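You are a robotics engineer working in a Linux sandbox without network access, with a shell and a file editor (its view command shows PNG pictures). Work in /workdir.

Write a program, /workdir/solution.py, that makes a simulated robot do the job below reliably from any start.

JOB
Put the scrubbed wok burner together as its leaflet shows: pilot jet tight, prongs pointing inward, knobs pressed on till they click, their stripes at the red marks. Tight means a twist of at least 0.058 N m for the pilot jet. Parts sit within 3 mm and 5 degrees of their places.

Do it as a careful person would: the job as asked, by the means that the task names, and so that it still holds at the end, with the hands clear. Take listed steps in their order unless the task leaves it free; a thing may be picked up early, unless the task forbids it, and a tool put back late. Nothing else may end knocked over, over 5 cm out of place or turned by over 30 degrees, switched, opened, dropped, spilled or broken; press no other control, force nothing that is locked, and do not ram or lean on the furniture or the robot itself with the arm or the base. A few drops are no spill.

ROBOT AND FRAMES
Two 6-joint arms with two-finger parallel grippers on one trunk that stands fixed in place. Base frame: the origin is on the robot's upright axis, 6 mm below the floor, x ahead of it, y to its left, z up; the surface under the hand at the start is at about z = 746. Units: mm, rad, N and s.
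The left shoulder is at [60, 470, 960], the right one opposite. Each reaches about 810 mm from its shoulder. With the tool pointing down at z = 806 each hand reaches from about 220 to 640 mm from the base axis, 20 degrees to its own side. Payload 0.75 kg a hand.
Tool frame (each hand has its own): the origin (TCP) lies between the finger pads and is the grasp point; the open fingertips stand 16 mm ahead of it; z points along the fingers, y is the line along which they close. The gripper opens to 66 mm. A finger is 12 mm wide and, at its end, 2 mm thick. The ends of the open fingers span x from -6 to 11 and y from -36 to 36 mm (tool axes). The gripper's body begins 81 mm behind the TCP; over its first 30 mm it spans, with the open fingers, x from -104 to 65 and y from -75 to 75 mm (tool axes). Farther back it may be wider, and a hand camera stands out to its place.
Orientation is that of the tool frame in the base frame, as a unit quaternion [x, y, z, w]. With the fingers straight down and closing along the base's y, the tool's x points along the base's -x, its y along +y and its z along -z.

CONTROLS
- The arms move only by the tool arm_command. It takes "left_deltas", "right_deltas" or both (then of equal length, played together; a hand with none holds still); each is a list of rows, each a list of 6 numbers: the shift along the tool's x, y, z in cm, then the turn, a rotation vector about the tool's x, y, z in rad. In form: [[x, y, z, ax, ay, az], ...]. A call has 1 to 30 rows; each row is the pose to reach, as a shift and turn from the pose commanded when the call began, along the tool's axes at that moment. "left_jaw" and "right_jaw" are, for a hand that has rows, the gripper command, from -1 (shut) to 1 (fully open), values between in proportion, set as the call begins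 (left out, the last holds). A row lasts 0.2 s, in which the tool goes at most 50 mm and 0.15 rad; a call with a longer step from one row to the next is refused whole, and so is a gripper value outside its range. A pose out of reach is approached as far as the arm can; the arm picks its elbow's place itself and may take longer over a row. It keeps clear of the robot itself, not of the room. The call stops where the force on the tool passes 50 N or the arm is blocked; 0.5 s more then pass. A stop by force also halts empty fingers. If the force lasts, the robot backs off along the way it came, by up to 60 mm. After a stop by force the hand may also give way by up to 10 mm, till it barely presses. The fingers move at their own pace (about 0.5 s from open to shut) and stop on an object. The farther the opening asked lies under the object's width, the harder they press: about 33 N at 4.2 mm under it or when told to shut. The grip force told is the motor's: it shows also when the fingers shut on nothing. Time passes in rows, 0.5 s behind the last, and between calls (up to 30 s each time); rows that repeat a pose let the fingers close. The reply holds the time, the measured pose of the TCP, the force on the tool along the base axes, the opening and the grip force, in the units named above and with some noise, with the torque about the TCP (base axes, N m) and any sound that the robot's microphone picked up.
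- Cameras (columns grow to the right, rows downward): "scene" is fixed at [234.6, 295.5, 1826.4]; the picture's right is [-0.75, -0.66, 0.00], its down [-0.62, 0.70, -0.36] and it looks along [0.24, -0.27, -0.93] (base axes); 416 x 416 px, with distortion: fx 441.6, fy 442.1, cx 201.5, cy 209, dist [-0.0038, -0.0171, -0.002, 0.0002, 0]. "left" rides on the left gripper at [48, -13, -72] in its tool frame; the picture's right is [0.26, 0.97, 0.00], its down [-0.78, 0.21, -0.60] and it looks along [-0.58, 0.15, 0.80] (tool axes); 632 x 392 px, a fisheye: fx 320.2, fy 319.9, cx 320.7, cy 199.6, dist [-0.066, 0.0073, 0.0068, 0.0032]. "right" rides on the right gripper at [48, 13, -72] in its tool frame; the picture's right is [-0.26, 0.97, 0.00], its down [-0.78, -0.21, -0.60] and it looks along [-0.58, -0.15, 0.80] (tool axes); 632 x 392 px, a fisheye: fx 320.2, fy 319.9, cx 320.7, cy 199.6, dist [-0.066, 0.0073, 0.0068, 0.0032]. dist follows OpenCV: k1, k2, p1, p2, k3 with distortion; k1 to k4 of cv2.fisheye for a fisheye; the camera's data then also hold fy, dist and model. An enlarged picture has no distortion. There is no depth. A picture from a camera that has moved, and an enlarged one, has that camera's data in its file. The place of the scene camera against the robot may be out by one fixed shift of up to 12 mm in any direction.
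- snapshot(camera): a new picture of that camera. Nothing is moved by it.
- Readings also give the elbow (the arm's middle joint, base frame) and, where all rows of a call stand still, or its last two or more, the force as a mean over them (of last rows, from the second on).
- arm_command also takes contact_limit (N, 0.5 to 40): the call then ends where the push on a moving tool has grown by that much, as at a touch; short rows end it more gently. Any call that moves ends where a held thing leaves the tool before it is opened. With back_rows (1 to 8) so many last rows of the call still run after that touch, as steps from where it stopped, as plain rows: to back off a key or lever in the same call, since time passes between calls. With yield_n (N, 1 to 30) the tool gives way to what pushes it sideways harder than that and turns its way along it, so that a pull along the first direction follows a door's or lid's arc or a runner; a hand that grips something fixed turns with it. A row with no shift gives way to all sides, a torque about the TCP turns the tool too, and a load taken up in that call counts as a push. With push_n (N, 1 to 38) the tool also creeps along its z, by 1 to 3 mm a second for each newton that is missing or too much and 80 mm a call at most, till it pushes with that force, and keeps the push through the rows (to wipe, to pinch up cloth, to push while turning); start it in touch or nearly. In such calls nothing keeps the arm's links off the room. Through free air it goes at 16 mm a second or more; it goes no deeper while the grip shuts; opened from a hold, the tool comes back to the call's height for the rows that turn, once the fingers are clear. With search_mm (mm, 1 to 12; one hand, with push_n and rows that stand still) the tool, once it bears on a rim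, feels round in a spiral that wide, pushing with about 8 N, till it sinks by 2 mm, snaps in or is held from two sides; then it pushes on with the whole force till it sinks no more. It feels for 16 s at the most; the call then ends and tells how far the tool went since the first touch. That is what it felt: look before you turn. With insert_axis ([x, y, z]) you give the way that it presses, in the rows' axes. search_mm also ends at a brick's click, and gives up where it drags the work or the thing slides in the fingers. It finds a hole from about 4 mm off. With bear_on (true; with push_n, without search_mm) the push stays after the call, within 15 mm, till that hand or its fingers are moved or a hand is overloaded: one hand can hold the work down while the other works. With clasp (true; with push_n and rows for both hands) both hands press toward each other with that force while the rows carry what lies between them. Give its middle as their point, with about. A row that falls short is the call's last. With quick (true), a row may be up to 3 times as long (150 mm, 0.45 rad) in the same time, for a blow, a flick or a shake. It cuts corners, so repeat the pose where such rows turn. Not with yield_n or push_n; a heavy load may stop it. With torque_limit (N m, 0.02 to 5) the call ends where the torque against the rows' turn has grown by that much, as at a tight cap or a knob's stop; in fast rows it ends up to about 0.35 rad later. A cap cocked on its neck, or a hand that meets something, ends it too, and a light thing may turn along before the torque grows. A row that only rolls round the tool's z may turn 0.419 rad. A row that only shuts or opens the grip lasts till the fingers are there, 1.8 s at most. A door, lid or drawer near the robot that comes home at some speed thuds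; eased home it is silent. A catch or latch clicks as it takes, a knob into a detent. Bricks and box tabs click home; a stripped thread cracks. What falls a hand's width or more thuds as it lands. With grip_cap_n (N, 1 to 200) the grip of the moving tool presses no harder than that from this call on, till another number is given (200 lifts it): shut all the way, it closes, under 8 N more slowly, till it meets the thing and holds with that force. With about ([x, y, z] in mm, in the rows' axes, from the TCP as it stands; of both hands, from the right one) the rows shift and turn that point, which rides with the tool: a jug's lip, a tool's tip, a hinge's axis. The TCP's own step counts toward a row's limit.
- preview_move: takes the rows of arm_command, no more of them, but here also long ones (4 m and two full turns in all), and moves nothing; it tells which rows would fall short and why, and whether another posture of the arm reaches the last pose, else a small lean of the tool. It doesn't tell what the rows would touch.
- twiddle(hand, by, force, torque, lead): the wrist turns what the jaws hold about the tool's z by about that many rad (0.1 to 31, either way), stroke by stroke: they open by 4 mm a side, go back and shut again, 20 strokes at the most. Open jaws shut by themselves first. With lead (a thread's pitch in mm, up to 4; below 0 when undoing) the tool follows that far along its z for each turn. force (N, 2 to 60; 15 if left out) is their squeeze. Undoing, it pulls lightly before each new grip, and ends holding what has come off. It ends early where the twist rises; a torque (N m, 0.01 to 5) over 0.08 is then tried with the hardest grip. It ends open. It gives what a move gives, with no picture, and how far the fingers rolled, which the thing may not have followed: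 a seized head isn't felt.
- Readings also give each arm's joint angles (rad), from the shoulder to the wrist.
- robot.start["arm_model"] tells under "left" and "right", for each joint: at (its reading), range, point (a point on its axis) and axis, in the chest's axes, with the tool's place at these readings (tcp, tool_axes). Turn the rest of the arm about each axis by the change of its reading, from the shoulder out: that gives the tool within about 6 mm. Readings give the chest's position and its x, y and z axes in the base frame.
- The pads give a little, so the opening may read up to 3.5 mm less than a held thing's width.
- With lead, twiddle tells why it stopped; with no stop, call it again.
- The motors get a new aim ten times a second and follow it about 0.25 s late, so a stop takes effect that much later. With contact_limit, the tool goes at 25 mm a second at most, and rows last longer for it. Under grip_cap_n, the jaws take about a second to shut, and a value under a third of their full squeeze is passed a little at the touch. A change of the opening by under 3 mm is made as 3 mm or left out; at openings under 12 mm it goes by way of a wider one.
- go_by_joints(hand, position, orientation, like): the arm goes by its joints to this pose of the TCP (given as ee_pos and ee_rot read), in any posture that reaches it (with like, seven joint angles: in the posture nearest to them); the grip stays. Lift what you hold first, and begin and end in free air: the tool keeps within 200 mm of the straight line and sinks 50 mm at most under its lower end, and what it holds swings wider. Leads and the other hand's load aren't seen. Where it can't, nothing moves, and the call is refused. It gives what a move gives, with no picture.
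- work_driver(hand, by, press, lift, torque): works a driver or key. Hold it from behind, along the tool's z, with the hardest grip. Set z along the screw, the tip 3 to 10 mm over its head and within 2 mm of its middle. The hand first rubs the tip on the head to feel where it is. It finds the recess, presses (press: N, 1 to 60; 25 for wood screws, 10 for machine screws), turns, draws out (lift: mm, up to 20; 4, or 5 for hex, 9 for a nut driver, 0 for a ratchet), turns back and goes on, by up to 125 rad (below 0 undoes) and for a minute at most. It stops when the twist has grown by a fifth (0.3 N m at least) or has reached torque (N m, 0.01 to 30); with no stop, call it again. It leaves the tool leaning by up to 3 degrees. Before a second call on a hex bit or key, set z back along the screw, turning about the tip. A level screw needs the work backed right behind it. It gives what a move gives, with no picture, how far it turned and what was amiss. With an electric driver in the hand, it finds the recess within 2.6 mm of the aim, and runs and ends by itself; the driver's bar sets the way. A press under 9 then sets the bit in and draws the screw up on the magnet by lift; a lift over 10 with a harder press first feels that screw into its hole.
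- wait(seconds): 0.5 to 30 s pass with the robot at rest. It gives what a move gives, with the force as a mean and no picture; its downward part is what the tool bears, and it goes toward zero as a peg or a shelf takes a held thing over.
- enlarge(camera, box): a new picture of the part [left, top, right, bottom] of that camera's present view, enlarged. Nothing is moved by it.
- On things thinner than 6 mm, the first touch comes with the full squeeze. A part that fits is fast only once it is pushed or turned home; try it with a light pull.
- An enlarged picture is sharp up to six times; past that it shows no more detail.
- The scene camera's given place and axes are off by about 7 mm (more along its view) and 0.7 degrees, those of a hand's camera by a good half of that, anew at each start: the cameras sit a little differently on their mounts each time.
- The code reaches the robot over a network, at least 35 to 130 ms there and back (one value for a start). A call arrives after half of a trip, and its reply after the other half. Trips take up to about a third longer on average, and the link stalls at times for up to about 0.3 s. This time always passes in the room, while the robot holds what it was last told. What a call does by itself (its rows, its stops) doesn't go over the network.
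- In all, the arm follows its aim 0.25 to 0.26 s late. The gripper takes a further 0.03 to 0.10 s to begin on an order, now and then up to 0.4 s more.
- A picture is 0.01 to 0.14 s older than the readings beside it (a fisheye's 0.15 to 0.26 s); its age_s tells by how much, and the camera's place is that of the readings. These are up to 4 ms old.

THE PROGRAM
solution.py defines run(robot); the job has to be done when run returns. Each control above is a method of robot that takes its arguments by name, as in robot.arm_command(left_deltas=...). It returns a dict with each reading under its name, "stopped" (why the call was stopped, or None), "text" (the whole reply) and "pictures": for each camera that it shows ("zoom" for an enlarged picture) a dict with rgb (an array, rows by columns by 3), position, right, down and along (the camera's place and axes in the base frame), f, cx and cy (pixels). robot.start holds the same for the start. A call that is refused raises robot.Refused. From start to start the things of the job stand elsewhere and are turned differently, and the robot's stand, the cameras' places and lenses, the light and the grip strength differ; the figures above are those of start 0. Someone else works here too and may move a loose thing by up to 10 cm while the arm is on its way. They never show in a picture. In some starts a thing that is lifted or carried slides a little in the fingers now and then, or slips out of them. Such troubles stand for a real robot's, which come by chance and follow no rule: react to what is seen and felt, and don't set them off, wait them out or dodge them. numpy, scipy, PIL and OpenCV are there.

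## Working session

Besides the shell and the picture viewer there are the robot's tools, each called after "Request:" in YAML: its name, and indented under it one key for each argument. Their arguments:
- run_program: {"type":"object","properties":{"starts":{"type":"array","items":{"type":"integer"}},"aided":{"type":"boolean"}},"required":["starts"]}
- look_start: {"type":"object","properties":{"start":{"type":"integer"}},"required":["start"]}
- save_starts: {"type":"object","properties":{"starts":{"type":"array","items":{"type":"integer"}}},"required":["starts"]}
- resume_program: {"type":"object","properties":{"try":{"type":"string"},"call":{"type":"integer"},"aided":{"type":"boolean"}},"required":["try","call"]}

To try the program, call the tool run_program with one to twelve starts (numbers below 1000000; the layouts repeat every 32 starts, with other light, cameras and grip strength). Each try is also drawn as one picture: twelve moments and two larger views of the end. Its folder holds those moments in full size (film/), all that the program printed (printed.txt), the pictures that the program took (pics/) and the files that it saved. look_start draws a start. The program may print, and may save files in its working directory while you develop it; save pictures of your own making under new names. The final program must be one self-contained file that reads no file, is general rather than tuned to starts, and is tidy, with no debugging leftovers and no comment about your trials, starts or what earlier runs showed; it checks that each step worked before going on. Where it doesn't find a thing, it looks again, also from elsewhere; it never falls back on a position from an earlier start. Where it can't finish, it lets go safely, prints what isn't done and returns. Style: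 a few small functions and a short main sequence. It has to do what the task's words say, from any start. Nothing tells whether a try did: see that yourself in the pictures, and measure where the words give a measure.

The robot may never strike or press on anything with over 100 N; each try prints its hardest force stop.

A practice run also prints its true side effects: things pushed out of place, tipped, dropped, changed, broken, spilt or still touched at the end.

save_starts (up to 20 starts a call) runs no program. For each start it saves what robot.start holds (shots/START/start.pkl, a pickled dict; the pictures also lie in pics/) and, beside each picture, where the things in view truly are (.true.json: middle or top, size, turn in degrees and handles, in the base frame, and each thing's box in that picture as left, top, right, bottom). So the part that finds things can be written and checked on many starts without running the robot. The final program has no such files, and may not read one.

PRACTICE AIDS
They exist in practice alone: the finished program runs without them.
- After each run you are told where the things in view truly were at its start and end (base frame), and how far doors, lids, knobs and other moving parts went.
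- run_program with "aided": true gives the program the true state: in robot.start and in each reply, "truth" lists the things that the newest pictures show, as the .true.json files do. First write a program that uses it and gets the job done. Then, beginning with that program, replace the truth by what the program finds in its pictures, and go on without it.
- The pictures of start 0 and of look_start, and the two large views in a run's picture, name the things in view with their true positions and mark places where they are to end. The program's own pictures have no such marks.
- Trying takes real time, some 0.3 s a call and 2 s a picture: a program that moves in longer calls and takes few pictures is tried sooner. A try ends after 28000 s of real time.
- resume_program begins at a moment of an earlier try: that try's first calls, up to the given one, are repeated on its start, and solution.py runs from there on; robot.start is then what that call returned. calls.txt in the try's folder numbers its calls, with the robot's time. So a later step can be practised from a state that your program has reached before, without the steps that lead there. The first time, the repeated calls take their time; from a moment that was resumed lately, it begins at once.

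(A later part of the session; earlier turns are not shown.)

```bash
cd /workdir && wc src/*.py && cat src/9act.py
```

```text
   161    903   6844 src/1geo.py
   107   1084   7556 src/2parts.py
   153   1233   9500 src/3vis.py
    50    402   2579 src/4kin.py
   240   1568  12839 src/5arm.py
   140   1204   8968 src/6see.py
   196   1637  11935 src/7plan.py
   246   1870  14863 src/8bench.py
   368   1982  16497 src/9act.py
    41    191   2500 src/chaos.py
   111    382   7592 src/dbg.py
     6     12    196 src/full.py
     5     13    181 src/heavy.py
    23     53   1126 src/x1.py
    11     57    640 src/x10.py
     4      8    161 src/x11.py
    27     68   1628 src/x12.py
     2      3    142 src/x13.py
     8     35    401 src/x14.py
    13     44    898 src/x15.py
     4      8    126 src/x2.py
    32     72   2234 src/x3.py
    11     21    639 src/x4.py
     9     20    793 src/x5.py
    22     56   1179 src/x6.py
    10     16    509 src/x7.py
    26    115   1579 src/x8.py
     6     32    578 src/x9.py
  2032  13089 114683 total
# ---------------------------------------------------------------- handling a part

def hover(bench, tool, opening, move=None):
    """The pose over a tool pose at which the hand, and what it carries in a move, is above the things around."""
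    points = hand_cloud(opening)
    if move:
        points = np.r_[points, apply(inv(move.hold), move.part.kind.shape.cloud(5))]
    return shift(z=bench.terrain(move and move.part).headroom(tool, points, 12)) @ tool


def misfit(part, seat):
    """How far a part is beside and above a seat (mm), and how much it is tilted and turned (degrees)."""
    T, off = inv(seat) @ part.pose, (part.pose - seat)[:3, 3]
    return np.array([norm(off[:2]), off[2], np.arccos(min(T[2, 2], 1)) / DEG, 0 if part.kind.round else abs(np.arctan2(T[1, 0], T[0, 0])) / DEG])


def sight(bench, move, slide, helped, seat):
    """The score and pose of a held part that may have slid by so many mm; the other hand's camera helps if need be."""
    arm, part = move.arm, move.part
    part.pose, lever = arm.pose() @ inv(move.hold), np.kron(np.eye(2), arm.pose()[:3, :3])
    lever[:3, 3:] = np.cross(lever[3:, 3:], part.middle() - apply(arm.pose(), arm.PAD), axis=0)
    part.spread = lever @ blur(slide, slide / 25) @ lever.T
    score = bench.observe(arm, part, seat)
    if helped or not score > .5:
        part.spread = part.spread + lever @ blur((slide, 0, slide), (0, slide / 25, 0)) @ lever.T
        if bench.watch(move.other, part):
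            score = np.fmax(score, bench.observe(move.other, part, seat))
            if seat is None:
                bench.triangulate(part, arm.pose() @ inv(move.hold))
    return np.nan_to_num(score), part.pose


def gauge(bench, move, slide, helped=False, seat=None):
    """Measures how a part sits in the hand; where it does not show as expected, it may have slid much farther."""
    arm, part = move.arm, move.part
    if arm.opening < .5:
        raise Mishap(f"the {part.kind.name} has slipped out")
    score, pose = sight(bench, move, slide, helped, seat)
    if score < .5 and (again := sight(bench, move, 6, helped, seat))[0] > score + .1:
        score, pose = again
    if score < .35:
        raise Mishap(f"the {part.kind.name} has slipped")
    part.pose, move.hold = pose, inv(pose) @ arm.pose()
    if not part.kind.round and norm(twist_of(inv(move.hold) @ move.grip["pose"])[3:]) > (20 if part.kind is PRONG else 45) * DEG:
        raise Mishap(f"the {part.kind.name} sits askew in the hand")


def runway(bench, move):
    """A step of 20 mm along the freest way by which a gripped part can be drawn inward until the shoulder can lift it."""
    arm, part, terrain = move.arm, move.part, bench.terrain(move.part)

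    def bumps(step):
        way = np.array([shift(*k * step) for k in range(15)])
        way = way[:1 + overloaded(arm.solve(way @ arm.pose()), part.kind.weight, 10.3).sum()]
        return (terrain.gap(way @ part.pose, part.kind.shape.cloud(8), terrain.near) < -6).sum()
    return min((apply(turn("z", a * DEG), [*20 * unit(arm.inward(arm.pose())), 0]) for a in (0, 12, -12, 24, -24, 36, -36, 48, -48)), key=bumps)


def lift(bench, move):
    """Raises a part over its neighbours; as long as the shoulder is too weak for that and nothing tall is in the way, the part is drawn inward."""
    arm, part, start, height = move.arm, move.part, move.arm.pose(), 0
    arm.held = part
    if part.kind.heavy and part.middle()[2] < 0:
        step, terrain = shift(*runway(bench, move)), bench.terrain(part)
        for _ in range(16):
            if not overloaded(arm.angles, arm.load, np.interp(height, (0, 22), (EASE, STRENGTH))):
                break
            arm.heave(shift(z=min(height, 15)) @ start)
            before, height = height, (arm.pose() - start)[2, 3]
            if height < before + 4 or height > 22:
                if terrain.gap(step @ start @ inv(move.hold), part.kind.shape.cloud(5), terrain.near) < -50:
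                    break
                start = step @ start
    if height < 22:
        arm.reach(hover(bench, shift(z=15) @ arm.pose(), arm.opening, move))


def grasp(bench, arm, tool, grip, setback=0):
    """Lowers the open hand to a pose, or behind it and then on along the fingers, and shuts it."""
    start = tool @ shift(z=-setback)
    arm.reach(hover(bench, start, grip["opening"]), grip["opening"])
    arm.alight(start)
    for allowance in (1, 2):
        if (arm.pose() - start)[2, 3] < -2.2:
            arm.reach(shift(z=10) @ start)
            arm.alight(shift(z=allowance) @ start)
    if (arm.pose() - start)[2, 3] > 6:
        raise Mishap("the fingers met something")
    if setback:
        arm.reach(tool)
    arm.jaws(0)
    if abs(arm.opening - grip["width"]) > 8 or arm.opening < .5:
        raise Mishap("the grip missed")


def pick(bench, move):
    """Grips a part, after a last look from close by, and from elsewhere if that shows it poorly."""
    arm, part = move.arm, move.part
    bench.travel(arm, hover(bench, part.pose @ move.hold, 66), opening=66)
    part.spread = part.spread + blur(1, .02)
    if bench.observe(arm, part) < .4:
        if not (bench.watch(arm, part, staying=False) and bench.observe(arm, part) > .45):
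            part.pose = None
            raise Mishap(f"the {part.kind.name} is no longer there")
        bench.travel(arm, hover(bench, part.pose @ move.hold, 66))
    grasp(bench, arm, part.pose @ move.hold, move.grip, part.setback())
    move.hold = inv(part.pose) @ arm.pose()


def entered(part, seat):
    return (misfit(part, seat) < [4 + part.kind.drop / 2, part.kind.drop + part.kind.depth / 2, 20, 20]).all()


def insert(bench, move, offset, helped):
    """Lines a held part up over its goal and lowers it; tells whether it went in."""
    arm, part, kind = move.arm, move.part, move.part.kind
    if misfit(part, move.goal)[1] < kind.depth + 6 + kind.drop:
        arm.reach(move.over(kind.depth + 18 + kind.drop))
    gauge(bench, move, 1.2, helped)
    if misfit(part, move.goal)[2:].max() > 1.5:
        arm.reach(move.over(misfit(part, move.goal)[1]))
    arm.tare()
    arm.lower(move.over(kind.drop or kind.depth + 2.5, *offset), move.foot())
    if not kind.drop and arm.feel(move.goal[2, 3] + kind.depth - 5, move.foot(), 4):
        arm.lower(move.over(-3), move.foot(), within=None, push=2.5)
    arm.ease()
    gauge(bench, move, 1.2, helped, move.goal if kind.round and not kind.drop and entered(part, move.goal) else None)
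    return entered(part, shift(z=2.5 * (kind is CROWN)) @ move.goal)


def carry(bench, move):
    """Takes a gripped part to its goal."""
    arm, part, kind = move.arm, move.part, move.part.kind
    lift(bench, move)
    gauge(bench, move, 2)
    if move.last and kind.round:
        move.adapt(bench)
    bench.travel(arm, shift(z=20) @ hover(bench, move.over(0), arm.opening, move))
    gauge(bench, move, 1.5)
    arm.reach(hover(bench, move.over(0), arm.opening, move))
    arm.clicks = 0
    if move.fitted():
        inward = {PRONG: 1.6, RING: .4, FLAME: 0}.get(kind, .8)
        offsets = np.array([(0, 0), (0, 0), (-.6, 0), (1.2, 0), (0, 1.5), (0, -1.5), (-1.8, 0)]) + [inward, 0]
        if not any(insert(bench, move, offset, k > 1 or kind is PRONG) for k, offset in enumerate(offsets)):
            raise Mishap(f"the {kind.name} does not go in")
    else:
        arm.alight(move.over(-10), within=None, push=2.5)


def settle(move):
    """Sets a gripped part straight in its seat; a knob is then pressed, harder and harder, until it clicks."""
    arm, part = move.arm, move.part
    _, above, *skew = misfit(part, move.goal)
    if max(skew) > 1.7 and not (part.kind.round and arm.held):
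        arm.nudge(arm.solve(move.over(above)), rest=1)
        arm.alight(move.over(part.kind.drop - 2), point=move.foot(), within=None, push=2.5)
    if part.kind is KNOB and not part.fast:
        for force in range(6, 39, 4):
            if not arm.clicks and arm.support - arm.idle < 37:
                arm.press(move.foot(), force)
        part.fast = arm.clicks > 0
        arm.ease()


def let_go(bench, arm):
    """Opens the fingers a little and raises them clear; the arm slackens first, unless a ring is to drop over its collar."""
    part, arm.held = arm.held, None
    dropping = part and part.kind.drop
    if not dropping:
        arm.follow(arm.angles, rest=0)
    arm.jaws(arm.opening + (6 if dropping else 10))
    if part and part.setback():
        arm.reach(arm.pose() @ shift(z=-part.setback()), arm.opening + 8)
    arm.reach(hover(bench, arm.pose(), arm.opening))


def perform(bench, move):
    """Makes a move. A part that is nearly there is only set straight, and one that can hardly be held is only drawn nearer."""
    arm, part = move.arm, move.part
    pick(bench, move)
    if entered(part, move.goal):
        arm.tare()
    elif move.grip["penalty"] > 10 and part.middle()[2] < 0:
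        move.rest, move.last = shift(*arm.drag(3 * runway(bench, move))) @ part.pose, False
    else:
        carry(bench, move)
    if move.fitted():
        settle(move)
    part.pose, part.spread = move.rest, blur(1.5, .04)
    let_go(bench, arm)


def tighten(bench, part, seat):
    """Screws the pilot jet down with a light grip until it stops, and then with the hardest until that has twice slipped on it."""
    arm, tools = strokes(bench, part, seat)
    bench.travel(arm, hover(bench, tools[0], 30), opening=30)
    arm.alight(tools[0])
    part.pose, stalls = seat, 0
    before = bench.facets(arm, part)
    for _ in range(45):
        path = arm.solve(tools)
        arm.follow(path[0], rest=0)
        arm.jaws(0, 200 if stalls else 10)
        if abs(arm.opening - 13) > 5:
            break
        arm.follow(*path[1:], pace=45)
        arm.jaws(30)
        arm.follow(*path[-2::-1], pace=45)
        now = bench.facets(arm, part)
        before, stalls = now, stalls + 1 if abs(np.angle(now / before)) < .5 else 0
        if stalls == 3:
            break
    part.fast = stalls == 3
    arm.jaws(30)
    arm.reach(hover(bench, arm.pose(), 30))


def draw_near(bench):
    """Slides the burner a little on its board, by a near socket, where a far socket is at the very end of the arms' reach."""
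    for arm, socket, pull in zip(bench.arms, SOCKETS[:1:-1], pulls(bench)):
        if pull.any() and np.isfinite(costs := options([arm], SOCKET, socket, bench.terrain())[0]).any():
            grip = SOCKET.grips[costs.argmin()]
            bench.travel(arm, hover(bench, socket @ grip["pose"], 66), opening=66)
            grasp(bench, arm, socket @ grip["pose"], grip)
            bench.restand(shift(*-arm.drag(pull)))
            let_go(bench, arm)
            bench.travel(arm, viewpoint(arm, DECK, 0, 15, 0, 270), opening=66)
            bench.keep_up(arm.snapshot(), bench.backdrop(), 0)


# ---------------------------------------------------------------- the job

STEPS = [(JET, STUD @ shift(z=4.5)), (INNER, ORIGIN), (CROWN, shift(z=32.8)), (RING, ORIGIN), (FLAME, shift(z=26)), (GUARD, ORIGIN),
         *[(PRONG, T) for T in SOCKETS], *[(KNOB, T @ shift(z=3.8)) for T in SHAFTS]]


def seated(part, seat):
    return (misfit(part, seat) < ([2.8, 3, 2.2, 4] if part.kind is PRONG else [3.2, 3, 3.2, 6])).all()


def inspect(bench, part, seat, choose=min):
    """Takes a close look, by choice with the nearer hand, at where a part is thought to be, and around there; tells whether it is found."""
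    arm = choose(bench.arms, key=lambda arm: norm(arm.inward(part.pose)))
    for _ in range(2):
        rocking = np.r_[3 * part.pose[:3, 0], .06 * part.pose[:3, 1]] * (part.kind is PRONG)
        part.spread = part.spread + blur((2, 2, .5), .01) + np.outer(rocking, rocking)
        score = bench.observe(arm, part, seat) if bench.watch(arm, part) else np.nan
        if (score < (.8 if part.fallen else .65) and not entered(part, seat) and bench.rethink(arm, part)) or score > .45:
            return True
        if not bench.find(part, arm, [arm.snapshot()], .58):
            break
    part.pose = None
    return False


def locate(bench, part, seat):
    """Makes sure where a part is: where it was last seen, else anywhere on the table, else about its seat."""
    for stage in range(5):
        if stage == 1:
            bench.survey()
        elif stage == 3:
            bench.scout()
        elif stage:
            part.pose, part.spread = seat, blur(5, .12)
        if part.pose is not None and inspect(bench, part, seat):
            return
    raise Mishap(f"the {part.kind.name} is not to be found")


def deliver(bench, part, seat):
    """Moves a part one stage toward its seat; tells whether it is then seen to be in it."""
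    locate(bench, part, seat)
    if norm(misfit(part, seat)[:2]) < 15 and not seated(part, seat) and not inspect(bench, part, seat, max):
        locate(bench, part, seat)
    if seated(part, seat) and (part.fast or part.kind is JET):
        return True
    move = plan(bench, part, seat) or make_way(bench, part)
    if not move:
        raise Mishap(f"the {part.kind.name} is out of reach")
    perform(bench, move)
    return bench.observe(move.arm, move.part, move.rest) > .45 and seated(part, seat) and part.kind is not PRONG


def set_aside(bench, arm):
    """Sets down what a hand holds: where it is, or from over the burner on a free patch of the table."""
    part, shape, terrain = arm.held, arm.held.kind.shape, bench.terrain(arm.held)
    if norm(part.middle()[:2]) < 150 + shape.radius and part.middle()[2] > 0:
        hanging = shift(*-part.middle()[:2], 10 - apply(part.pose, shape.cloud(5))[:, 2].min()) @ arm.pose()
        tools = np.concatenate([T @ spins(12) @ hanging for T in free_places(shape.radius, terrain) or [shift(-260)]])
        arm.follow(arm.raised(arm.angles, 50), pace=10)
        cost = strain(arm.solve(tools)) + np.minimum(terrain.crowding(tools, 66), 50) + norm(tools[:, :3, 3] - part.middle(), axis=1) / 200
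        bench.travel(arm, shift(z=40) @ tools[cost.argmin()])
    part.spread = blur(4, .15)
    arm.alight(shift(z=TABLE_TOP - part.middle()[2]) @ arm.pose(), within=10, push=2.5)


def recover(bench):
    """Empties both hands and raises them clear; what has slipped out is first looked for below."""
    for arm in bench.arms:
        with suppress(Mishap):
            if part := arm.held:
                part.fallen = True
                if arm.opening > 1.5:
                    set_aside(bench, arm)
                part.pose = bench.terrain(part).sunk(part.kind.shape, part.pose)
        with suppress(Mishap):
            let_go(bench, arm)


def install(bench, kind, seat):
    """Puts a part in its seat, starting over after a mishap."""
    loose = [part for part in bench.parts if part.kind is kind and part.seat is None]
    easiest = cheapest(plan(bench, part, seat) for part in loose if part.pose is not None and len(loose) > 1)
    part = easiest.part if easiest else loose[0]
    for _ in range(14):
        try:
            draw_near(bench)
            if deliver(bench, part, seat):
                if kind is JET:
                    tighten(bench, part, seat)
                if part.fast:
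                    part.seat = seat
                    return
        except Mishap:
            if sum(arm.stops for arm in bench.arms) > 3:
                raise
            recover(bench)
    raise Mishap(f"the {kind.name} cannot be put in")


def prepare(bench):
    for arm in bench.arms:
        arm.jump(np.array([-.6 * arm.side, 0, 1.75, 0, 1.39, 0]))
        arm.follow(np.array([1.2 * arm.side, -.35, 2.05, 0, 1.44, 0]), pace=45, opening=66)
    bench.find_burner()
    bench.survey()
    for arm in bench.arms:
        bench.calibrate(arm)
        bench.park(arm)
    bench.scout()


def review(bench):
    """Looks once more at the loose parts on top, which a knock may have shifted, and sets them right."""
    for part in bench.parts[::-1]:
        if part.kind in (CROWN, FLAME, PRONG):
            seat, part.seat = part.seat, None
            install(bench, part.kind, seat)


def assemble(bench):
    prepare(bench)
    for kind, seat in STEPS:
        install(bench, kind, seat)
    review(bench)


def run(robot):
    bench = Bench(robot)
    try:
        assemble(bench)
    except (Mishap, robot.Refused) as trouble:
        recover(bench)
        print(f"Stopped because {trouble}. Not in place:", ", ".join(part.kind.name for part in bench.parts if part.seat is None))
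    for arm in bench.arms:
        with suppress(Mishap):
            bench.park(arm, .6)
```

```bash
cd /workdir && cat src/8bench.py && cat dev/lq.sh && dev/lq.sh 058_start61 279 1064 | head -5
```

```text
# ---------------------------------------------------------------- the workplace

SLIDING = blur((8, 8, .01), (1e-5, 1e-5, .06))


class Part:
    def __init__(self, kind, pose=None):
        self.kind, self.pose, self.spread = kind, pose, blur(1, .02)
        self.seat, self.fast, self.fallen = None, kind not in (JET, KNOB), False

    def middle(self):
        return apply(self.pose, self.kind.shape.middle)

    def setback(self):
        """How far the fingers must slide in and out: they cannot pass down through a ring that stands on its edge."""
        return 26 * (self.kind.drop > 0 and abs(self.pose[2, 2]) < .5)


def viewpoint(arm, point, swing, tilt, roll, distance):
    """A tool pose from which the camera sees a point between the fingertips, or the nearest that the arm reaches."""
    away = -unit(arm.inward(shift(*point)))
    R = turn("z", np.arctan2(away[1], away[0]) + swing * DEG) @ turn("y", np.pi - tilt * DEG) @ turn("z", roll * DEG)
    T = shift(*point) @ R @ shift(*-arm.mount[:3, 3] - distance * unit(arm.PAD - arm.mount[:3, 3]))
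    while arm.solve(T)[2] < .55 and arm.inward(T) @ away < -300:
        T = shift(*-10 * away) @ T
    return T


class Bench:
    """The robot's arms and cameras, and what is known of the parts."""
    LOOKOUTS = np.array([(-60, -280, -40), (-200, -40, -40), (-30, 260, -40), (40, 0, -20)])

    def __init__(self, robot):
        self.arms = []
        self.arms += [Arm(robot, name, self.arms) for name in ("left", "right")]
        self.scene, self.stand, self.board, self.earlier = Camera(robot, "scene", self.arms), ORIGIN, ORIGIN, []
        self.parts = [Part(PRONG, T) for T in HOLDERS] + [Part(kind) for kind in (GUARD, FLAME, RING, KNOB, KNOB, CROWN, INNER, JET)]

    def things(self, *without):
        return [(p.kind.shape, p.pose) for p in self.parts if p not in without and p.pose is not None]

    def terrain(self, *without):
        return Terrain(self.things(*without), self.stand, self.board)

    def backdrop(self, *without):
        return [(BODY, ORIGIN), (CASING, ORIGIN), (BOARD, self.board), (TABLE, self.board), *self.things(*without)]

    def find_burner(self):
        """Searches the table ahead, patch by patch, for the burner; all poses are then reckoned from it."""
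        for x, y in product((580, 430, 730), (10, -140, 160)):
            self.scene.mount = shift(-x, -y, -800) @ self.scene.lens.given
            lock_roughly(picture := self.scene.zoom(np.zeros(3), 420), range(-16, 17, 4), 110)
            self.scene.mount = picture.pose
            pictures = [self.scene.zoom(DECK, 160), *[self.scene.zoom(p, 240) for p in self.LOOKOUTS[[0, 2]]]]
            if lock(pictures, [(BODY, ORIGIN), (BOARD, ORIGIN)], SURROUNDINGS[::2], (10, .03), (8, 5, 3)) > .3:
                break
        else:
            raise Mishap("the burner is not to be seen")
        self.scene.mount = pictures[0].pose
        leaning = self.scene.mount @ inv(self.scene.lens.given)
        self.stand = turn("z", twist_of(leaning)[5]) @ shift(*-inv(leaning)[:3, 3])
        self.restand(ORIGIN)

    def find(self, part, camera, views, least=.5):
        """Searches some pictures of a camera for a part; tells whether it was found."""
        kind, terrain, part.pose, best = part.kind, self.terrain(part), None, 0
        for rank, ray in enumerate(spots(views, kind, self.things(part), self.earlier)[:6]):
            T = terrain.landing(kind.shape, turn("y", kind.tilts[0] * DEG), camera.eye()[:3, 3], ray)
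            picture = camera.zoom(apply(T, kind.shape.middle), 2.5 * kind.shape.radius)
            score, T, length = search(picture, kind, ray, terrain, self.backdrop(part), part.fallen)
            if score > least and length * .85 ** rank > best:
                part.pose, part.spread, best = T, blur((4, 4, 2), .1), length * .85 ** rank
                if score > .62:
                    break
        return part.pose is not None

    def survey(self):
        """Looks for every part whose place is not known with the scene camera."""
        for arm in self.arms:
            self.park(arm, 1.2)
        self.keep_up(self.scene.zoom(DECK, 220), self.backdrop())
        views = [self.scene.zoom(point, 300) for point in self.LOOKOUTS]
        self.follow_board(views)
        lost = [part for part in self.parts if part.pose is None and not self.find(part, self.scene, views, .42 if part.fallen else .5)]
        self.earlier = self.earlier or [copy(view) for view in 2 * views if not lost]

    def scout(self):
        """Looks for every part whose place is not known with the hands' cameras."""
        for point, arm in zip(self.LOOKOUTS, [self.arms[k] for k in (1, 1, 0, 0)]):
            if lost := [part for part in self.parts if part.pose is None]:
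                self.travel(arm, viewpoint(arm, point, 0, 0, 0, 350))
                views = [arm.snapshot()]
                for part in lost:
                    self.find(part, arm, views)
                self.park(arm)

    def calibrate(self, arm):
        """Finds how an arm's camera sits, by its fingers, and how its joints' readings err, by views of the burner."""
        views = []
        for swing, tilt, roll in ((0, 15, 0), (40, 10, 0), (-30, 20, 60), (-25, 35, 110), (0, 25, -70)):
            q = arm.solve(viewpoint(arm, DECK, swing * arm.side, tilt, roll * arm.side, 270))
            arm.follow(np.clip(q, LOWEST, HIGHEST), pace=45, rest=2)
            views.append((arm.angles, arm.snapshot(), arm.zoom(DECK, 160)))
        pictures = [picture for view in views for picture in view[1:]]
        for picture in pictures:
            picture.pose, picture.masks = arm.mount, [(knuckles(66), inv(arm.mount))]
        M, score, _ = fit(pictures, [(fingertips(66), ORIGIN)], (), arm.mount[:3, 3], (4, .005), (40, 30, 20, 10, 5, 3))
        arm.mount = arm.bracket = inv(M) @ arm.mount
        for angles, whole, close in views:
            whole.pose = arm.pose(angles) @ arm.mount
            whole.masks = close.masks = [(shape, inv(arm.mount)) for shape, _ in arm.shapes()]
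            lock_roughly(whole, (0,) if len(arm.sightings) > 2 else range(-8, 9, 4), 16 if len(arm.sightings) > 2 else 70)
            close.pose = whole.pose
            if lock([whole, close], [(BODY, ORIGIN)], self.backdrop()[1:], (5, .02), (5, 3)) > .5:
                arm.calibrate(angles, whole.pose, DECK, blur(.2, .002))
        if score < .4 or len(arm.sightings) < 3:
            raise Mishap(f"the {arm.name} arm cannot be calibrated")

    def view(self, arm, part):
        """A picture of a part and the spread of the picture's pose, which is corrected by the burner where that shows."""
        picture, middle, doubt = arm.look(part.middle()), part.middle(), blur(.7, .004)
        if norm(middle[:2]) < 160 and middle[2] > 0:
            masks, picture.masks = picture.masks, [*picture.masks, (part.kind.shape, inv(picture.pose) @ part.pose)]
            self.keep_up(picture, things := self.backdrop(part))
            M, score, cov = fit([picture], things[:2], things[2:], middle, blur((1.5, 1.5, 1), .005), (6, 4, 3))
            picture.masks = masks
            if score > .45:
                picture.pose, doubt = inv(M) @ picture.pose, cov
        return picture, doubt

    def keep_up(self, picture, things, least=2.3):
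        """Follows the burner where a picture shows that it has slid on its board."""
        for reaches in ((20, 12, 8, 5), (50, 35, 24, 16, 10, 5)):
            M, score, _ = fit([picture], things[:2], things[2:], np.zeros(3), SLIDING, reaches, 300)
            if score > .5:
                if norm(twist_of(M) * [1, 1, 0, 0, 0, 100]) > least:
                    picture.pose = inv(M) @ picture.pose
                    self.restand(inv(M))
                return

    def follow_board(self, views):
        """Follows the board, with the parts on it, where some pictures show that it has slid on the table."""
        M, score, _ = fit(views, [(BOARD, self.board)], [t for t in self.backdrop() if t[0] is not BOARD], np.zeros(3), SLIDING, (24, 16, 10, 5, 3))
        if score > .4 and norm(twist_of(M) * [1, 1, 0, 0, 0, 300]) > 4:
            self.board = M @ self.board
            for part in self.parts:
                if part.pose is not None and BOARD_TOP < part.middle()[2] < 0:
                    part.pose, part.spread = M @ part.pose, part.spread + blur((3, 3, .1), .01)

    def restand(self, M):
        """Moves the robot, all else that is not on the burner, and one of the two sets of earlier pictures, against the burner."""
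        self.stand, self.board, self.scene.mount = M @ self.stand, M @ self.board, M @ self.scene.mount
        for arm in self.arms:
            arm.base = self.stand @ arm.shoulder
        for picture in self.earlier[:len(self.LOOKOUTS)]:
            picture.pose = self.scene.mount
        for part in self.parts:
            if part.pose is not None and (part.middle()[2] < 0 or any(arm.held is part for arm in self.arms)):
                part.pose = M @ part.pose

    def observe(self, arm, part, seat=None):
        """Updates a part's pose from a picture of an arm's camera; returns the score, NaN where the part is hidden.

        A knob may show its stripe at the other end. A part near the given seat is in it where that explains the picture about as well."""
        (picture, doubt), shape, others = self.view(arm, part), part.kind.shape, self.backdrop(part)
        ways = [track(picture, shape, part.pose @ R, part.spread, others, doubt + blur(.15, .004)) for R in spins(1 + (part.kind is KNOB))]
        score, T, spread = ways[-1] if ways[-1][0] > ways[0][0] + .08 else ways[0]
        if seat is not None and norm(apply(T - seat, shape.middle)) < 25:
            play, reaches = (.05, (12, 7, 4, 3)) if part.kind is PRONG else (1e-4, (7, 4, 3))
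            M, close, _ = fit([picture], [(shape, seat)], others, seat[:3, 3], (.5, .5, .01, play, play, .03), reaches)
            if close > .4 and (close > score or evidence(picture, (shape, M @ seat), others) > .82 * evidence(picture, (shape, T), others)):
                score, T = max(score, close), M @ seat
        if score > .35:
            part.pose, part.spread = T, spread
        arm.latest = picture
        return score

    def rethink(self, arm, part):
        """Searches an arm's latest picture afresh for a part that fits it poorly; tells whether another pose fits clearly better."""
        picture, others = arm.latest, self.backdrop(part)
        score, T, length = search(picture, part.kind, unit(part.middle() - picture.pose[:3, 3]), self.terrain(part), others, part.fallen)
        if better := score > .58 and length > 1.15 * evidence(picture, (part.kind.shape, part.pose), others):
            part.pose, part.spread = T, blur(2, .05)
        return better

    def triangulate(self, part, guess):
        """Refines a part's pose, or another guess at it, by the latest pictures of both hands together."""
        pictures, shape, others = [arm.latest for arm in self.arms], part.kind.shape, self.backdrop(part)
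        fits = [(T, *fit(pictures, [(shape, T)], others, sigma=(3, .1), reaches=(20, 12, 8, 5, 3, 3))) for T in (part.pose, guess)]
        T, M, score, _ = max(fits, key=lambda found: found[2])
        if score > .45:
            part.pose = M @ T

    def facets(self, arm, part):
        """How the six edges of the pilot jet stand, as a complex number whose angle goes round once in a sixth of a turn."""
        picture, _ = self.view(arm, part)
        T = fit([picture], [(JET.shape, part.pose)], self.backdrop(part), sigma=(.7, .7, 1.5, .01, .01, .01), reaches=(6, 4, 3))[0] @ part.pose
        x, y, _ = apply(inv(T), picture.pose[:3, 3])
        a = np.arctan2(y, x) + np.arange(-46, 47, 2) * DEG
        shade = picture.at(picture.project(apply(T, [np.c_[7.6 * np.cos(a), 7.6 * np.sin(a), 0 * a + z] for z in range(14, 28)])))
        return np.gradient(shade[..., 0].mean(0)) ** 2 @ np.exp(6j * a)

    def travel(self, arm, goal, opening=None):
        """Swings an arm to a pose, just high enough to pass over everything."""
        points, terrain, other = hand_cloud(66), self.terrain(arm.held), self.other(arm)
        if arm.held:
            points = np.r_[hand_cloud(arm.opening), apply(inv(arm.pose()) @ arm.held.pose, arm.held.kind.shape.cloud(8))]
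        ends, heights = np.array([arm.angles, np.clip(arm.solve(goal), LOWEST - .06, HIGHEST + .02)]), np.maximum(terrain.wide, -10)
        for level in range(10, 300, 10):
            a, b = [arm.raised(q, level - z, ends[:, 1].min()) for q, z in zip(ends, terrain.gap(arm.pose(ends), points, 0 * heights))]
            if terrain.gap(arm.pose(np.linspace(a, b, 40)), points, heights).min() > 18:
                break
        if cdist(np.concatenate([arm.bulk(q) for q in (*np.linspace(a, b, 12)[1:], ends[1])]), other.bulk(other.angles)).min() < 50 and not other.held:
            self.park(other)
        arm.follow(a, b, pace=26 if arm.held else 45, rest=0)
        arm.follow(ends[1], pace=22, opening=opening)

    def other(self, arm):
        return self.arms[arm is self.arms[0]]

    def park(self, arm, swing=.1):
        q = np.array([arm.side * swing, -.35, 2.05, 0, 1.44, 0])
        if abs(arm.angles - q).max() > .1:
            self.travel(arm, arm.pose(q), opening=66)

    def watch(self, arm, part, staying=True):
        """Takes an arm's camera to where it sees a part well, across the line of most doubt; tells whether there is such a place."""
        other, terrain, point, views = self.other(arm), self.terrain(), part.middle(), []
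        doubt, here = part.spread[:3, :3] / np.trace(part.spread[:3, :3]), arm.pose()
        rival = np.concatenate([other.bulk(other.angles) - [0, 0, z] for z in (0, 40)])
        poses = [viewpoint(arm, point, swing, tilt, 0, distance + part.kind.shape.radius / 2)
                 for swing, tilt, distance in product((-50, -25, 0, 25, 50), (0, 15, 30), (200, 260, 330))]
        for T in [here] * staying + poses:
            q, eye = arm.solve(T), T @ arm.mount
            if terrain.gap(T, hand_cloud(66), terrain.wide) > 20 and (not other.held or cdist(rival, arm.bulk(q)).min() > 65):
                arm.lens.pose = eye
                arm.lens.masks = [(s, inv(eye) @ P) for s, P in other.shapes()] + [(s, inv(arm.mount)) for s, _ in arm.shapes()]
                ray, far = unit(point - eye[:3, 3]), norm(point - eye[:3, 3])
                shown = Outline(arm.lens, [(part.kind.shape, part.pose)], self.backdrop(part)).weight.sum() * far
                views.append((strain(q) / 3 + max(far, 200) / 250 + 2 * ray @ doubt @ ray - 3 * np.log(shown + 1) - .4 * (T is here), T))
        best = min(views, key=lambda view: view[0], default=(0, here))[1]
        if best is not here:
            self.travel(arm, best, opening=66)
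        return bool(views)


#!/bin/bash
/workdir/dev/lg.sh "$@" | grep -v 'KEPT\|SLID' | sed -E 's/moved \[[^]]*\] //; s/track \w+ \w+/T/; s/search \w+ \w+/S/; s/ n=[0-9]+//; s/triangulate/TRI/' | cut -c1-80
[279] T 0.71 at [0.4 -0.3 0.4] t0.3 truth[1.1 0.3 -0.4] t0
[279] seated True [1. 0. 0. 0.]
[279] seated True [1. 0. 0. 0.]
[279] STEP flame crown
[282] T 0.89 at [15.6 -200.4 -44.5] t1.0 truth[2.4 0.7 -0.] t0
```

```bash
cd /workdir && grep -n -i "crown" runs/058_start61/log.txt | cut -c1-260; cat src/6see.py
```

```text
6:[19]   search flame crown 0.89 [  17.7 -200.6  -44.4] t1 truth[ 0.3  0.6 -0.1] t0
131:[279] STEP flame crown
132:[282]   track flame crown 0.89 moved [-1.1 -0.2 -0.1  1.1 -0.2  0.3] sd [1.2 1.1 1.5 1.3 1.3 4.3] at [  15.6 -200.4  -44.5] t1.0 truth[ 2.4  0.7 -0. ] t0
134:[282] pick flame crown right slant 25 up w 42 op 65.9 cost 3.6 stand [-260. -160.  -57.] time 410.9 real 570
135:[285]   track flame crown 0.96 moved [ 0.1  0.5  0.1 -0.1 -0.  -0. ] sd [0.7 0.7 1.1 1.6 1.6 3.3] at [  15.7 -199.9  -44.3] t1.0 truth[ 2.3  0.2 -0.2] t0
138:[294] carry flame crown right slant 24 up w 42 op 41.0 cost 3.6 stand [-260. -160.  -57.] time 428.3 real 584
139:[296]   track flame crown 0.95 moved [-0.2  0.2  0.2 -0.8  0.3 -0.4] sd [0.7 0.7 1.1 2.4 2.4 2.8] at [  12.9 -201.7  -38.3] t1.2 truth[ 2.7 -0.1 -1.2] t1
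140:[299]   track flame crown 0.89 moved [-0.  -0.1 -0.4 -0.7 -0.3 -0.1] sd [0.7 0.7 1.  2.3 2.2 2.5] at [-259.3 -160.2  -25.8] t0.9 truth[ 3.8 -0.9  0.3] t1
143:[311]   track flame crown 0.93 moved [ 4.   2.7 -0.3 -0.   0.5  0.1] sd [0.7 0.7 1.3 3.  3.  2.9] at [-256.1 -157.3  -57.3] t0.5 truth[ 3.6 -1.   0.8] t0
145:[314]   track flame crown 0.75 moved [ 1.2  0.4  0.3  0.  -0.2  0.2] sd [0.8 0.8 1.1 1.4 1.7 2.7] at [-254.8 -156.9  -57. ] t0.3 truth[ 2.4 -1.4  0.5] t0
147:[314] pick flame crown left slant 15 up w 42 op 65.9 cost -0.1 last [-0.   0.  32.8] time 405.5 real 613
148:[319]   track flame crown 0.92 moved [ 1.1 -0.2 -0.2  0.3  0.2 -0.2] sd [0.6 0.6 1.1 1.7 1.6 2.6] at [-253.8 -157.   -57.1] t0.6 truth[ 1.3 -1.2  0.6] t0
151:[328] carry flame crown left slant 15 up w 42 op 41.0 cost -0.1 last [-0.   0.  32.8] time 474.2 real 628
152:[330]   track flame crown 0.88 moved [ 0.7 -0.2  0.5  0.3  0.8 -0.6] sd [0.7 0.7 1.1 2.2 1.7 3. ] at [-254.2 -154.4  -46.5] t2.2 truth[ 0.9 -0.6  0. ] t1
154:[333]   track flame crown 0.84 moved [-0.3 -0.6  0.4 -0.4  0.7 -0.6] sd [0.4 0.4 0.9 2.1 1.7 2.6] at [-1.3 -0.1 71.2] t0.9 truth[ 0.8  0.2 -0.7] t1
156:[335]   track flame crown 0.89 moved [ 0.2  0.2  0.1 -0.1  0.  -0.3] sd [0.3 0.3 0.8 1.9 1.6 2.2] at [-1.   0.9 50.8] t0.3 truth[ 0.7  0.4 -1.3] t2
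161:[345]   track flame crown 0.91 moved [-0.  -0.  -0.1 -0.  -0.1 -0.3] sd [0.3 0.3 0.8 1.9 1.6 2.2] at [ 1.1 -0.3 33.8] t0.4 truth[ 0.6  0.3 -1.3] t2
165:[349]   track flame crown 0.93 moved [ 1.2 -0.7  0.4 -0.3  0.1 -0.1] sd [0.3 0.3 1.  2.  1.8 2.1] at [ 1.1 -0.8 33.2] t0.3 truth[ 0.4  0.7 -0.7] t0
578:[1018] STEP flame crown
580:[1021]   track flame crown 0.56 moved [-4.7  3.  -5.2  0.4  1.1  0.1] sd [1.2 0.6 1.8 1.6 1.5 4.2] at [-3.8  2.3 27.6] t1.2 truth[-140.3 -420.3  -84.1] t180
581:[1021]   search flame crown 0.35 [-9.9 -9.2 57.2] t84 truth[-140.8 -399.7 -103.5] t180
585:[1026]   track flame crown 0.66 moved [ 0.5 -3.  -3.9 -1.3  0.1 -1.2] sd [1.9 1.1 1.4 1.  0.9 4.8] at [-3.3 -0.9 23.7] t1.5 truth[-140.9 -417.3  -80.2] t180
587:[1026] pick flame crown left slant 20 up w 42 op 65.9 cost 12.3 last [-0.   0.  32.8] time 1438.5 real 2036
590:[1029]   track flame crown 0.56 moved [ 3.   1.4 -1.3  0.2 -0.4  0.3] sd [0.4 0.3 0.9 1.4 1.4 3.7] at [-0.2  0.5 22.5] t1.0 truth[-143.9 -418.7  -79. ] t180
596:[1047]   track flame crown 0.52 moved [ 1.4 -0.6 -8.7  0.5 -0.5 -1.5] sd [0.4 0.4 1.2 3.4 2.5 3.9] at [ 1.5 -0.5 24.1] t0.7 truth[-145.3 -417.5  -80.6] t180
# ---------------------------------------------------------------- finding things

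def lock(pictures, things, others, sigma, reaches):
    """Corrects the pose of a camera's pictures by things whose places are known; returns the score."""
    M, score, _ = fit(pictures, things, others, sigma=sigma, reaches=reaches)
    for picture in pictures:
        picture.pose = inv(M) @ picture.pose
    return score


def lock_roughly(picture, yaws, reach):
    """Finds the burner in a picture whose pose is only roughly known; returns the score."""
    start, things, tries = picture.pose, [(BODY, ORIGIN), *SURROUNDINGS[:2]], []
    for yaw in yaws:
        picture.pose = turn("z", yaw * DEG) @ start
        (right, down), _ = Outline(picture, things[:2], SURROUNDINGS[1:], 150).slide(reach, 2)
        picture.pose = picture.pose @ motion(np.array([0, 0, 0, down, -right, 0]) / picture.focus[0])
        lock([picture], things, SURROUNDINGS[2:], (20, 20, 20, .08, .08, .1), (16, 12, 8, 5))
        tries.append((lock([picture], things[:1], SURROUNDINGS, (5, .02), (5, 3)), picture.pose))
    score, picture.pose = max(tries, key=lambda t: t[0])
    return score


def likeness(pictures, kind, points, earlier=()):
    """How much the patch about each point of a grid looks like a kind of part in some pictures, and differs from the same views earlier."""
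    (tone, inner, outer, _), match = kind.spot, np.zeros(points.shape[:2])
    r = norm(np.mgrid[-outer - 10:outer + 11:2, -outer - 10:outer + 11:2], axis=0)
    on, around = (r >= inner) & (r <= outer), (r > inner - 10) & (r < outer + 10) & ((r < inner - 2) | (r > outer + 2))
    for k, picture in enumerate(pictures):
        pixels = picture.project(points)
        toned = cv2.remap(picture.tone(tone), pixels.astype("f4"), None, cv2.INTER_LINEAR, borderMode=cv2.BORDER_REPLICATE)
        for old in earlier[k::len(pictures)]:
            toned *= np.clip(norm(picture.at(pixels) - old.at(before := old.project(points)), axis=2) / .03 - 1, 0, 1) * old.holds(before)
        match = np.maximum(match, cv2.filter2D(toned, -1, on / on.sum() - around / around.sum()) * picture.holds(pixels, 15))
    return match


def spots(pictures, kind, known, earlier):
    """Rays from a camera to the patches of its pictures that look most like a kind of part, and did not in earlier pictures."""
    height, eye = kind.spot[3], pictures[0].pose[:3, 3]
    x, y = np.meshgrid(np.arange(-420, 280, 2), np.arange(-560, 376, 2), indexing="ij")
    points = np.stack([x, y, np.full(x.shape, BOARD_TOP + height)], 2)
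    match, stale = likeness(pictures, kind, points), cv2.dilate(likeness(earlier, kind, points), np.ones((7, 7)))
    both = match + likeness([picture for picture in pictures if earlier and picture.fisheye is None], kind, points, earlier)
    peaks = (both == cv2.dilate(both, np.ones((19, 19)))) & (both > .1) & ((x < 160) | (abs(y) > 230))
    rays = unit(points[peaks] + [0, 0, min(kind.shape.middle[2] - height, 0)] - eye)
    rank = (both - .75 * np.minimum(match, stale))[peaks] * np.where(np.isinf(cast(eye, rays, SURROUNDINGS[:1])[0]), 1, .6)
    rays = rays[np.argsort(-rank)]
    return rays[np.isinf(cast(eye, rays, known)[0]) & np.isinf(pictures[0].free(rays))]


def hides(picture, thing):
    """Whether a thing hides the edges that the burner's body has behind it, as it must if it is really there."""
    outline, eye = Outline(picture, [(BODY, ORIGIN)], SURROUNDINGS, 2000), picture.pose[:3, 3]
    behind = np.isfinite(cast(eye, unit(outline.points - eye), [thing])[0])
    return behind.sum() < 20 or outline.peaks(outline.points, 1)[1][behind, 0].mean() < .5


def tinted(picture, kind, T, others):
    """Whether a picture has the tone of a kind of part where that should show."""
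    eye, points = picture.pose[:3, 3], apply(T, kind.shape.cloud(5))
    rays, pixels = unit(points - eye), picture.project(points)
    shown = (np.minimum(cast(eye, rays, others)[0], picture.free(rays)) > norm(points - eye, axis=1)) & picture.holds(pixels)
    return picture.tone(kind.spot[0])[tuple(np.rint(pixels[shown]).astype(int).T[::-1])].sum() > .45 * shown.sum()


def attitudes(kind, tilts):
    """Turns of a part that cover all ways to lie at these tilts."""
    rolls = spins(1) if kind.round else spins(12)
    return [yaw @ turn("y", tilt * DEG) @ roll for tilt in tilts for yaw in spins(1 + int(15 * np.sqrt(np.sin(tilt * DEG)))) for roll in rolls]


def evidence(picture, thing, others):
    """The length of a thing's edges that a picture shows, less what would be seen by chance."""
    outline = Outline(picture, [thing], others, 5000)
    return outline.weight @ (outline.peaks(outline.points, 2)[1][:, 0] - .35) if len(outline.points) else 0


def matches(rough, fine, shape, turns, ray, terrain, others):
    """The scores and poses of the best few fits of a shape that lies, turned in one of some ways, about where a ray meets the ground."""
    eye, reach, tries = fine.pose[:3, 3], 26 if shape is PRONG.shape else 13 if rough is fine else 20, []
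    for R in turns:
        T = terrain.landing(shape, R, eye, ray)
        scale, outline = norm(apply(T, shape.middle) - eye) / rough.focus[0], Outline(rough, [(shape, T)], others, 60)
        if len(outline.points) > 8:
            pixels, score = outline.slide(int(reach / scale), max(1, round(reach / 16 / scale)))
            tries.append((score, shift(*rough.pose[:3, :2] @ pixels * scale) @ T))
    for picture, keep, reaches in ((rough, 20, (12, 7) if rough is fine else (6, 4, 3)), (fine, 4, (9, 5, 3))):
        best, tries = sorted(tries, key=lambda t: -t[0])[:keep], []
        for _, T in best:
            T = terrain.landing(shape, T, eye, unit(apply(T, shape.middle) - eye))
            M, score, _ = fit([picture], [(shape, T)], others, sigma=(3, 3, 1, .15, .15, .15), reaches=reaches, count=200)
            tries.append((score, M @ T))
    return tries


def search(picture, kind, ray, terrain, others, fallen):
    """The score, pose and evidence of a part that lies, any way up, about where a ray meets the ground.

    A good fit in a usual attitude settles the matter; but a crown or ring that may have fallen looks much the same upside down."""
    shape, found, overturned = kind.shape, [], fallen and kind in (CROWN, RING, FLAME)
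    odd = [0, 15, 30] + [90, 150, 165] * overturned if kind.heavy else range(0, 181, 30)
    coarse = picture.shrunk(min((BOARD_TOP - picture.pose[2, 3]) / ray[2] / picture.focus[0] / np.sqrt(shape.radius / 14), 1))
    for tilts, rough, trust in (([180] * overturned, picture, 1), (kind.tilts, picture, 1), (odd, coarse, .8)):
        found += [(score, T, trust * evidence(picture, (shape, T), others))
                  for score, T in matches(rough, picture, shape, attitudes(kind, tilts), ray, terrain, others)
                  if hides(picture, (shape, T)) and (kind is not PRONG or tinted(picture, kind, T, others))]
        best = max(found, key=lambda t: t[2], default=(0, None, 0))
        if best[0] > .66 and tilts is kind.tilts:
            break
    return best


def track(picture, shape, T, spread, others, doubt):
    """The score, pose and spread of a thing in a picture, given a rough pose and the spread of that.

    doubt is the spread of the picture's own pose. A thing that shows far from where it was expected is taken to have moved."""
    middle, eye, wide = apply(T, shape.middle), picture.pose[:3, 3], spread + blur(1, .06)
    scale, sigma, tries = norm(middle - eye) / picture.focus[0], np.sqrt(np.diag(wide)), []
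    reach = int(np.clip((2 * sigma[:3].max() + shape.radius * np.median(sigma[3:])) / scale, 6, 40))
    for k, start in enumerate([*np.zeros((2, 6)), *np.eye(6)[3:], *-np.eye(6)[3:]]):
        guess = about(middle, motion(1.3 * wide @ (start / sigma))) @ T
        outline = Outline(picture, [(shape, guess)], others, 100)
        if len(outline.points) > 8:
            if k:
                guess = shift(*picture.pose[:3, :2] @ outline.slide(reach, 2)[0] * scale) @ guess
            guess = fit([picture], [(shape, guess)], others, sigma=wide, reaches=(min(reach, 20), min(reach, 10), 6) if k else (8, 5), count=200)[0] @ guess
            off = twist_of(about(-middle, guess @ inv(T)))
            tries.append((evidence(picture, (shape, guess), others) - off @ np.linalg.solve(wide, off), guess))
    if not tries:
        return np.nan, T, spread
    guess, loose = max(tries, key=lambda t: t[0])[1], blur(3, .1)
    M, score, cov = fit([picture], [(shape, guess)], others, sigma=loose, reaches=(4, 3))
    seen, ray, off = inv(cov) - inv(loose), np.r_[.01 * (middle - eye), 0, 0, 0], twist_of(about(-middle, M @ guess @ inv(T)))
    seen = np.linalg.solve(4 * np.eye(6) + seen @ (doubt + np.outer(ray, ray)), seen)
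    surprise = off @ np.linalg.solve(np.eye(6) + seen @ spread, seen) @ off
    spread = inv(seen + inv(spread) / max(surprise / 4, 1))
    return score, about(middle, motion(spread @ seen @ off)) @ T, spread
```

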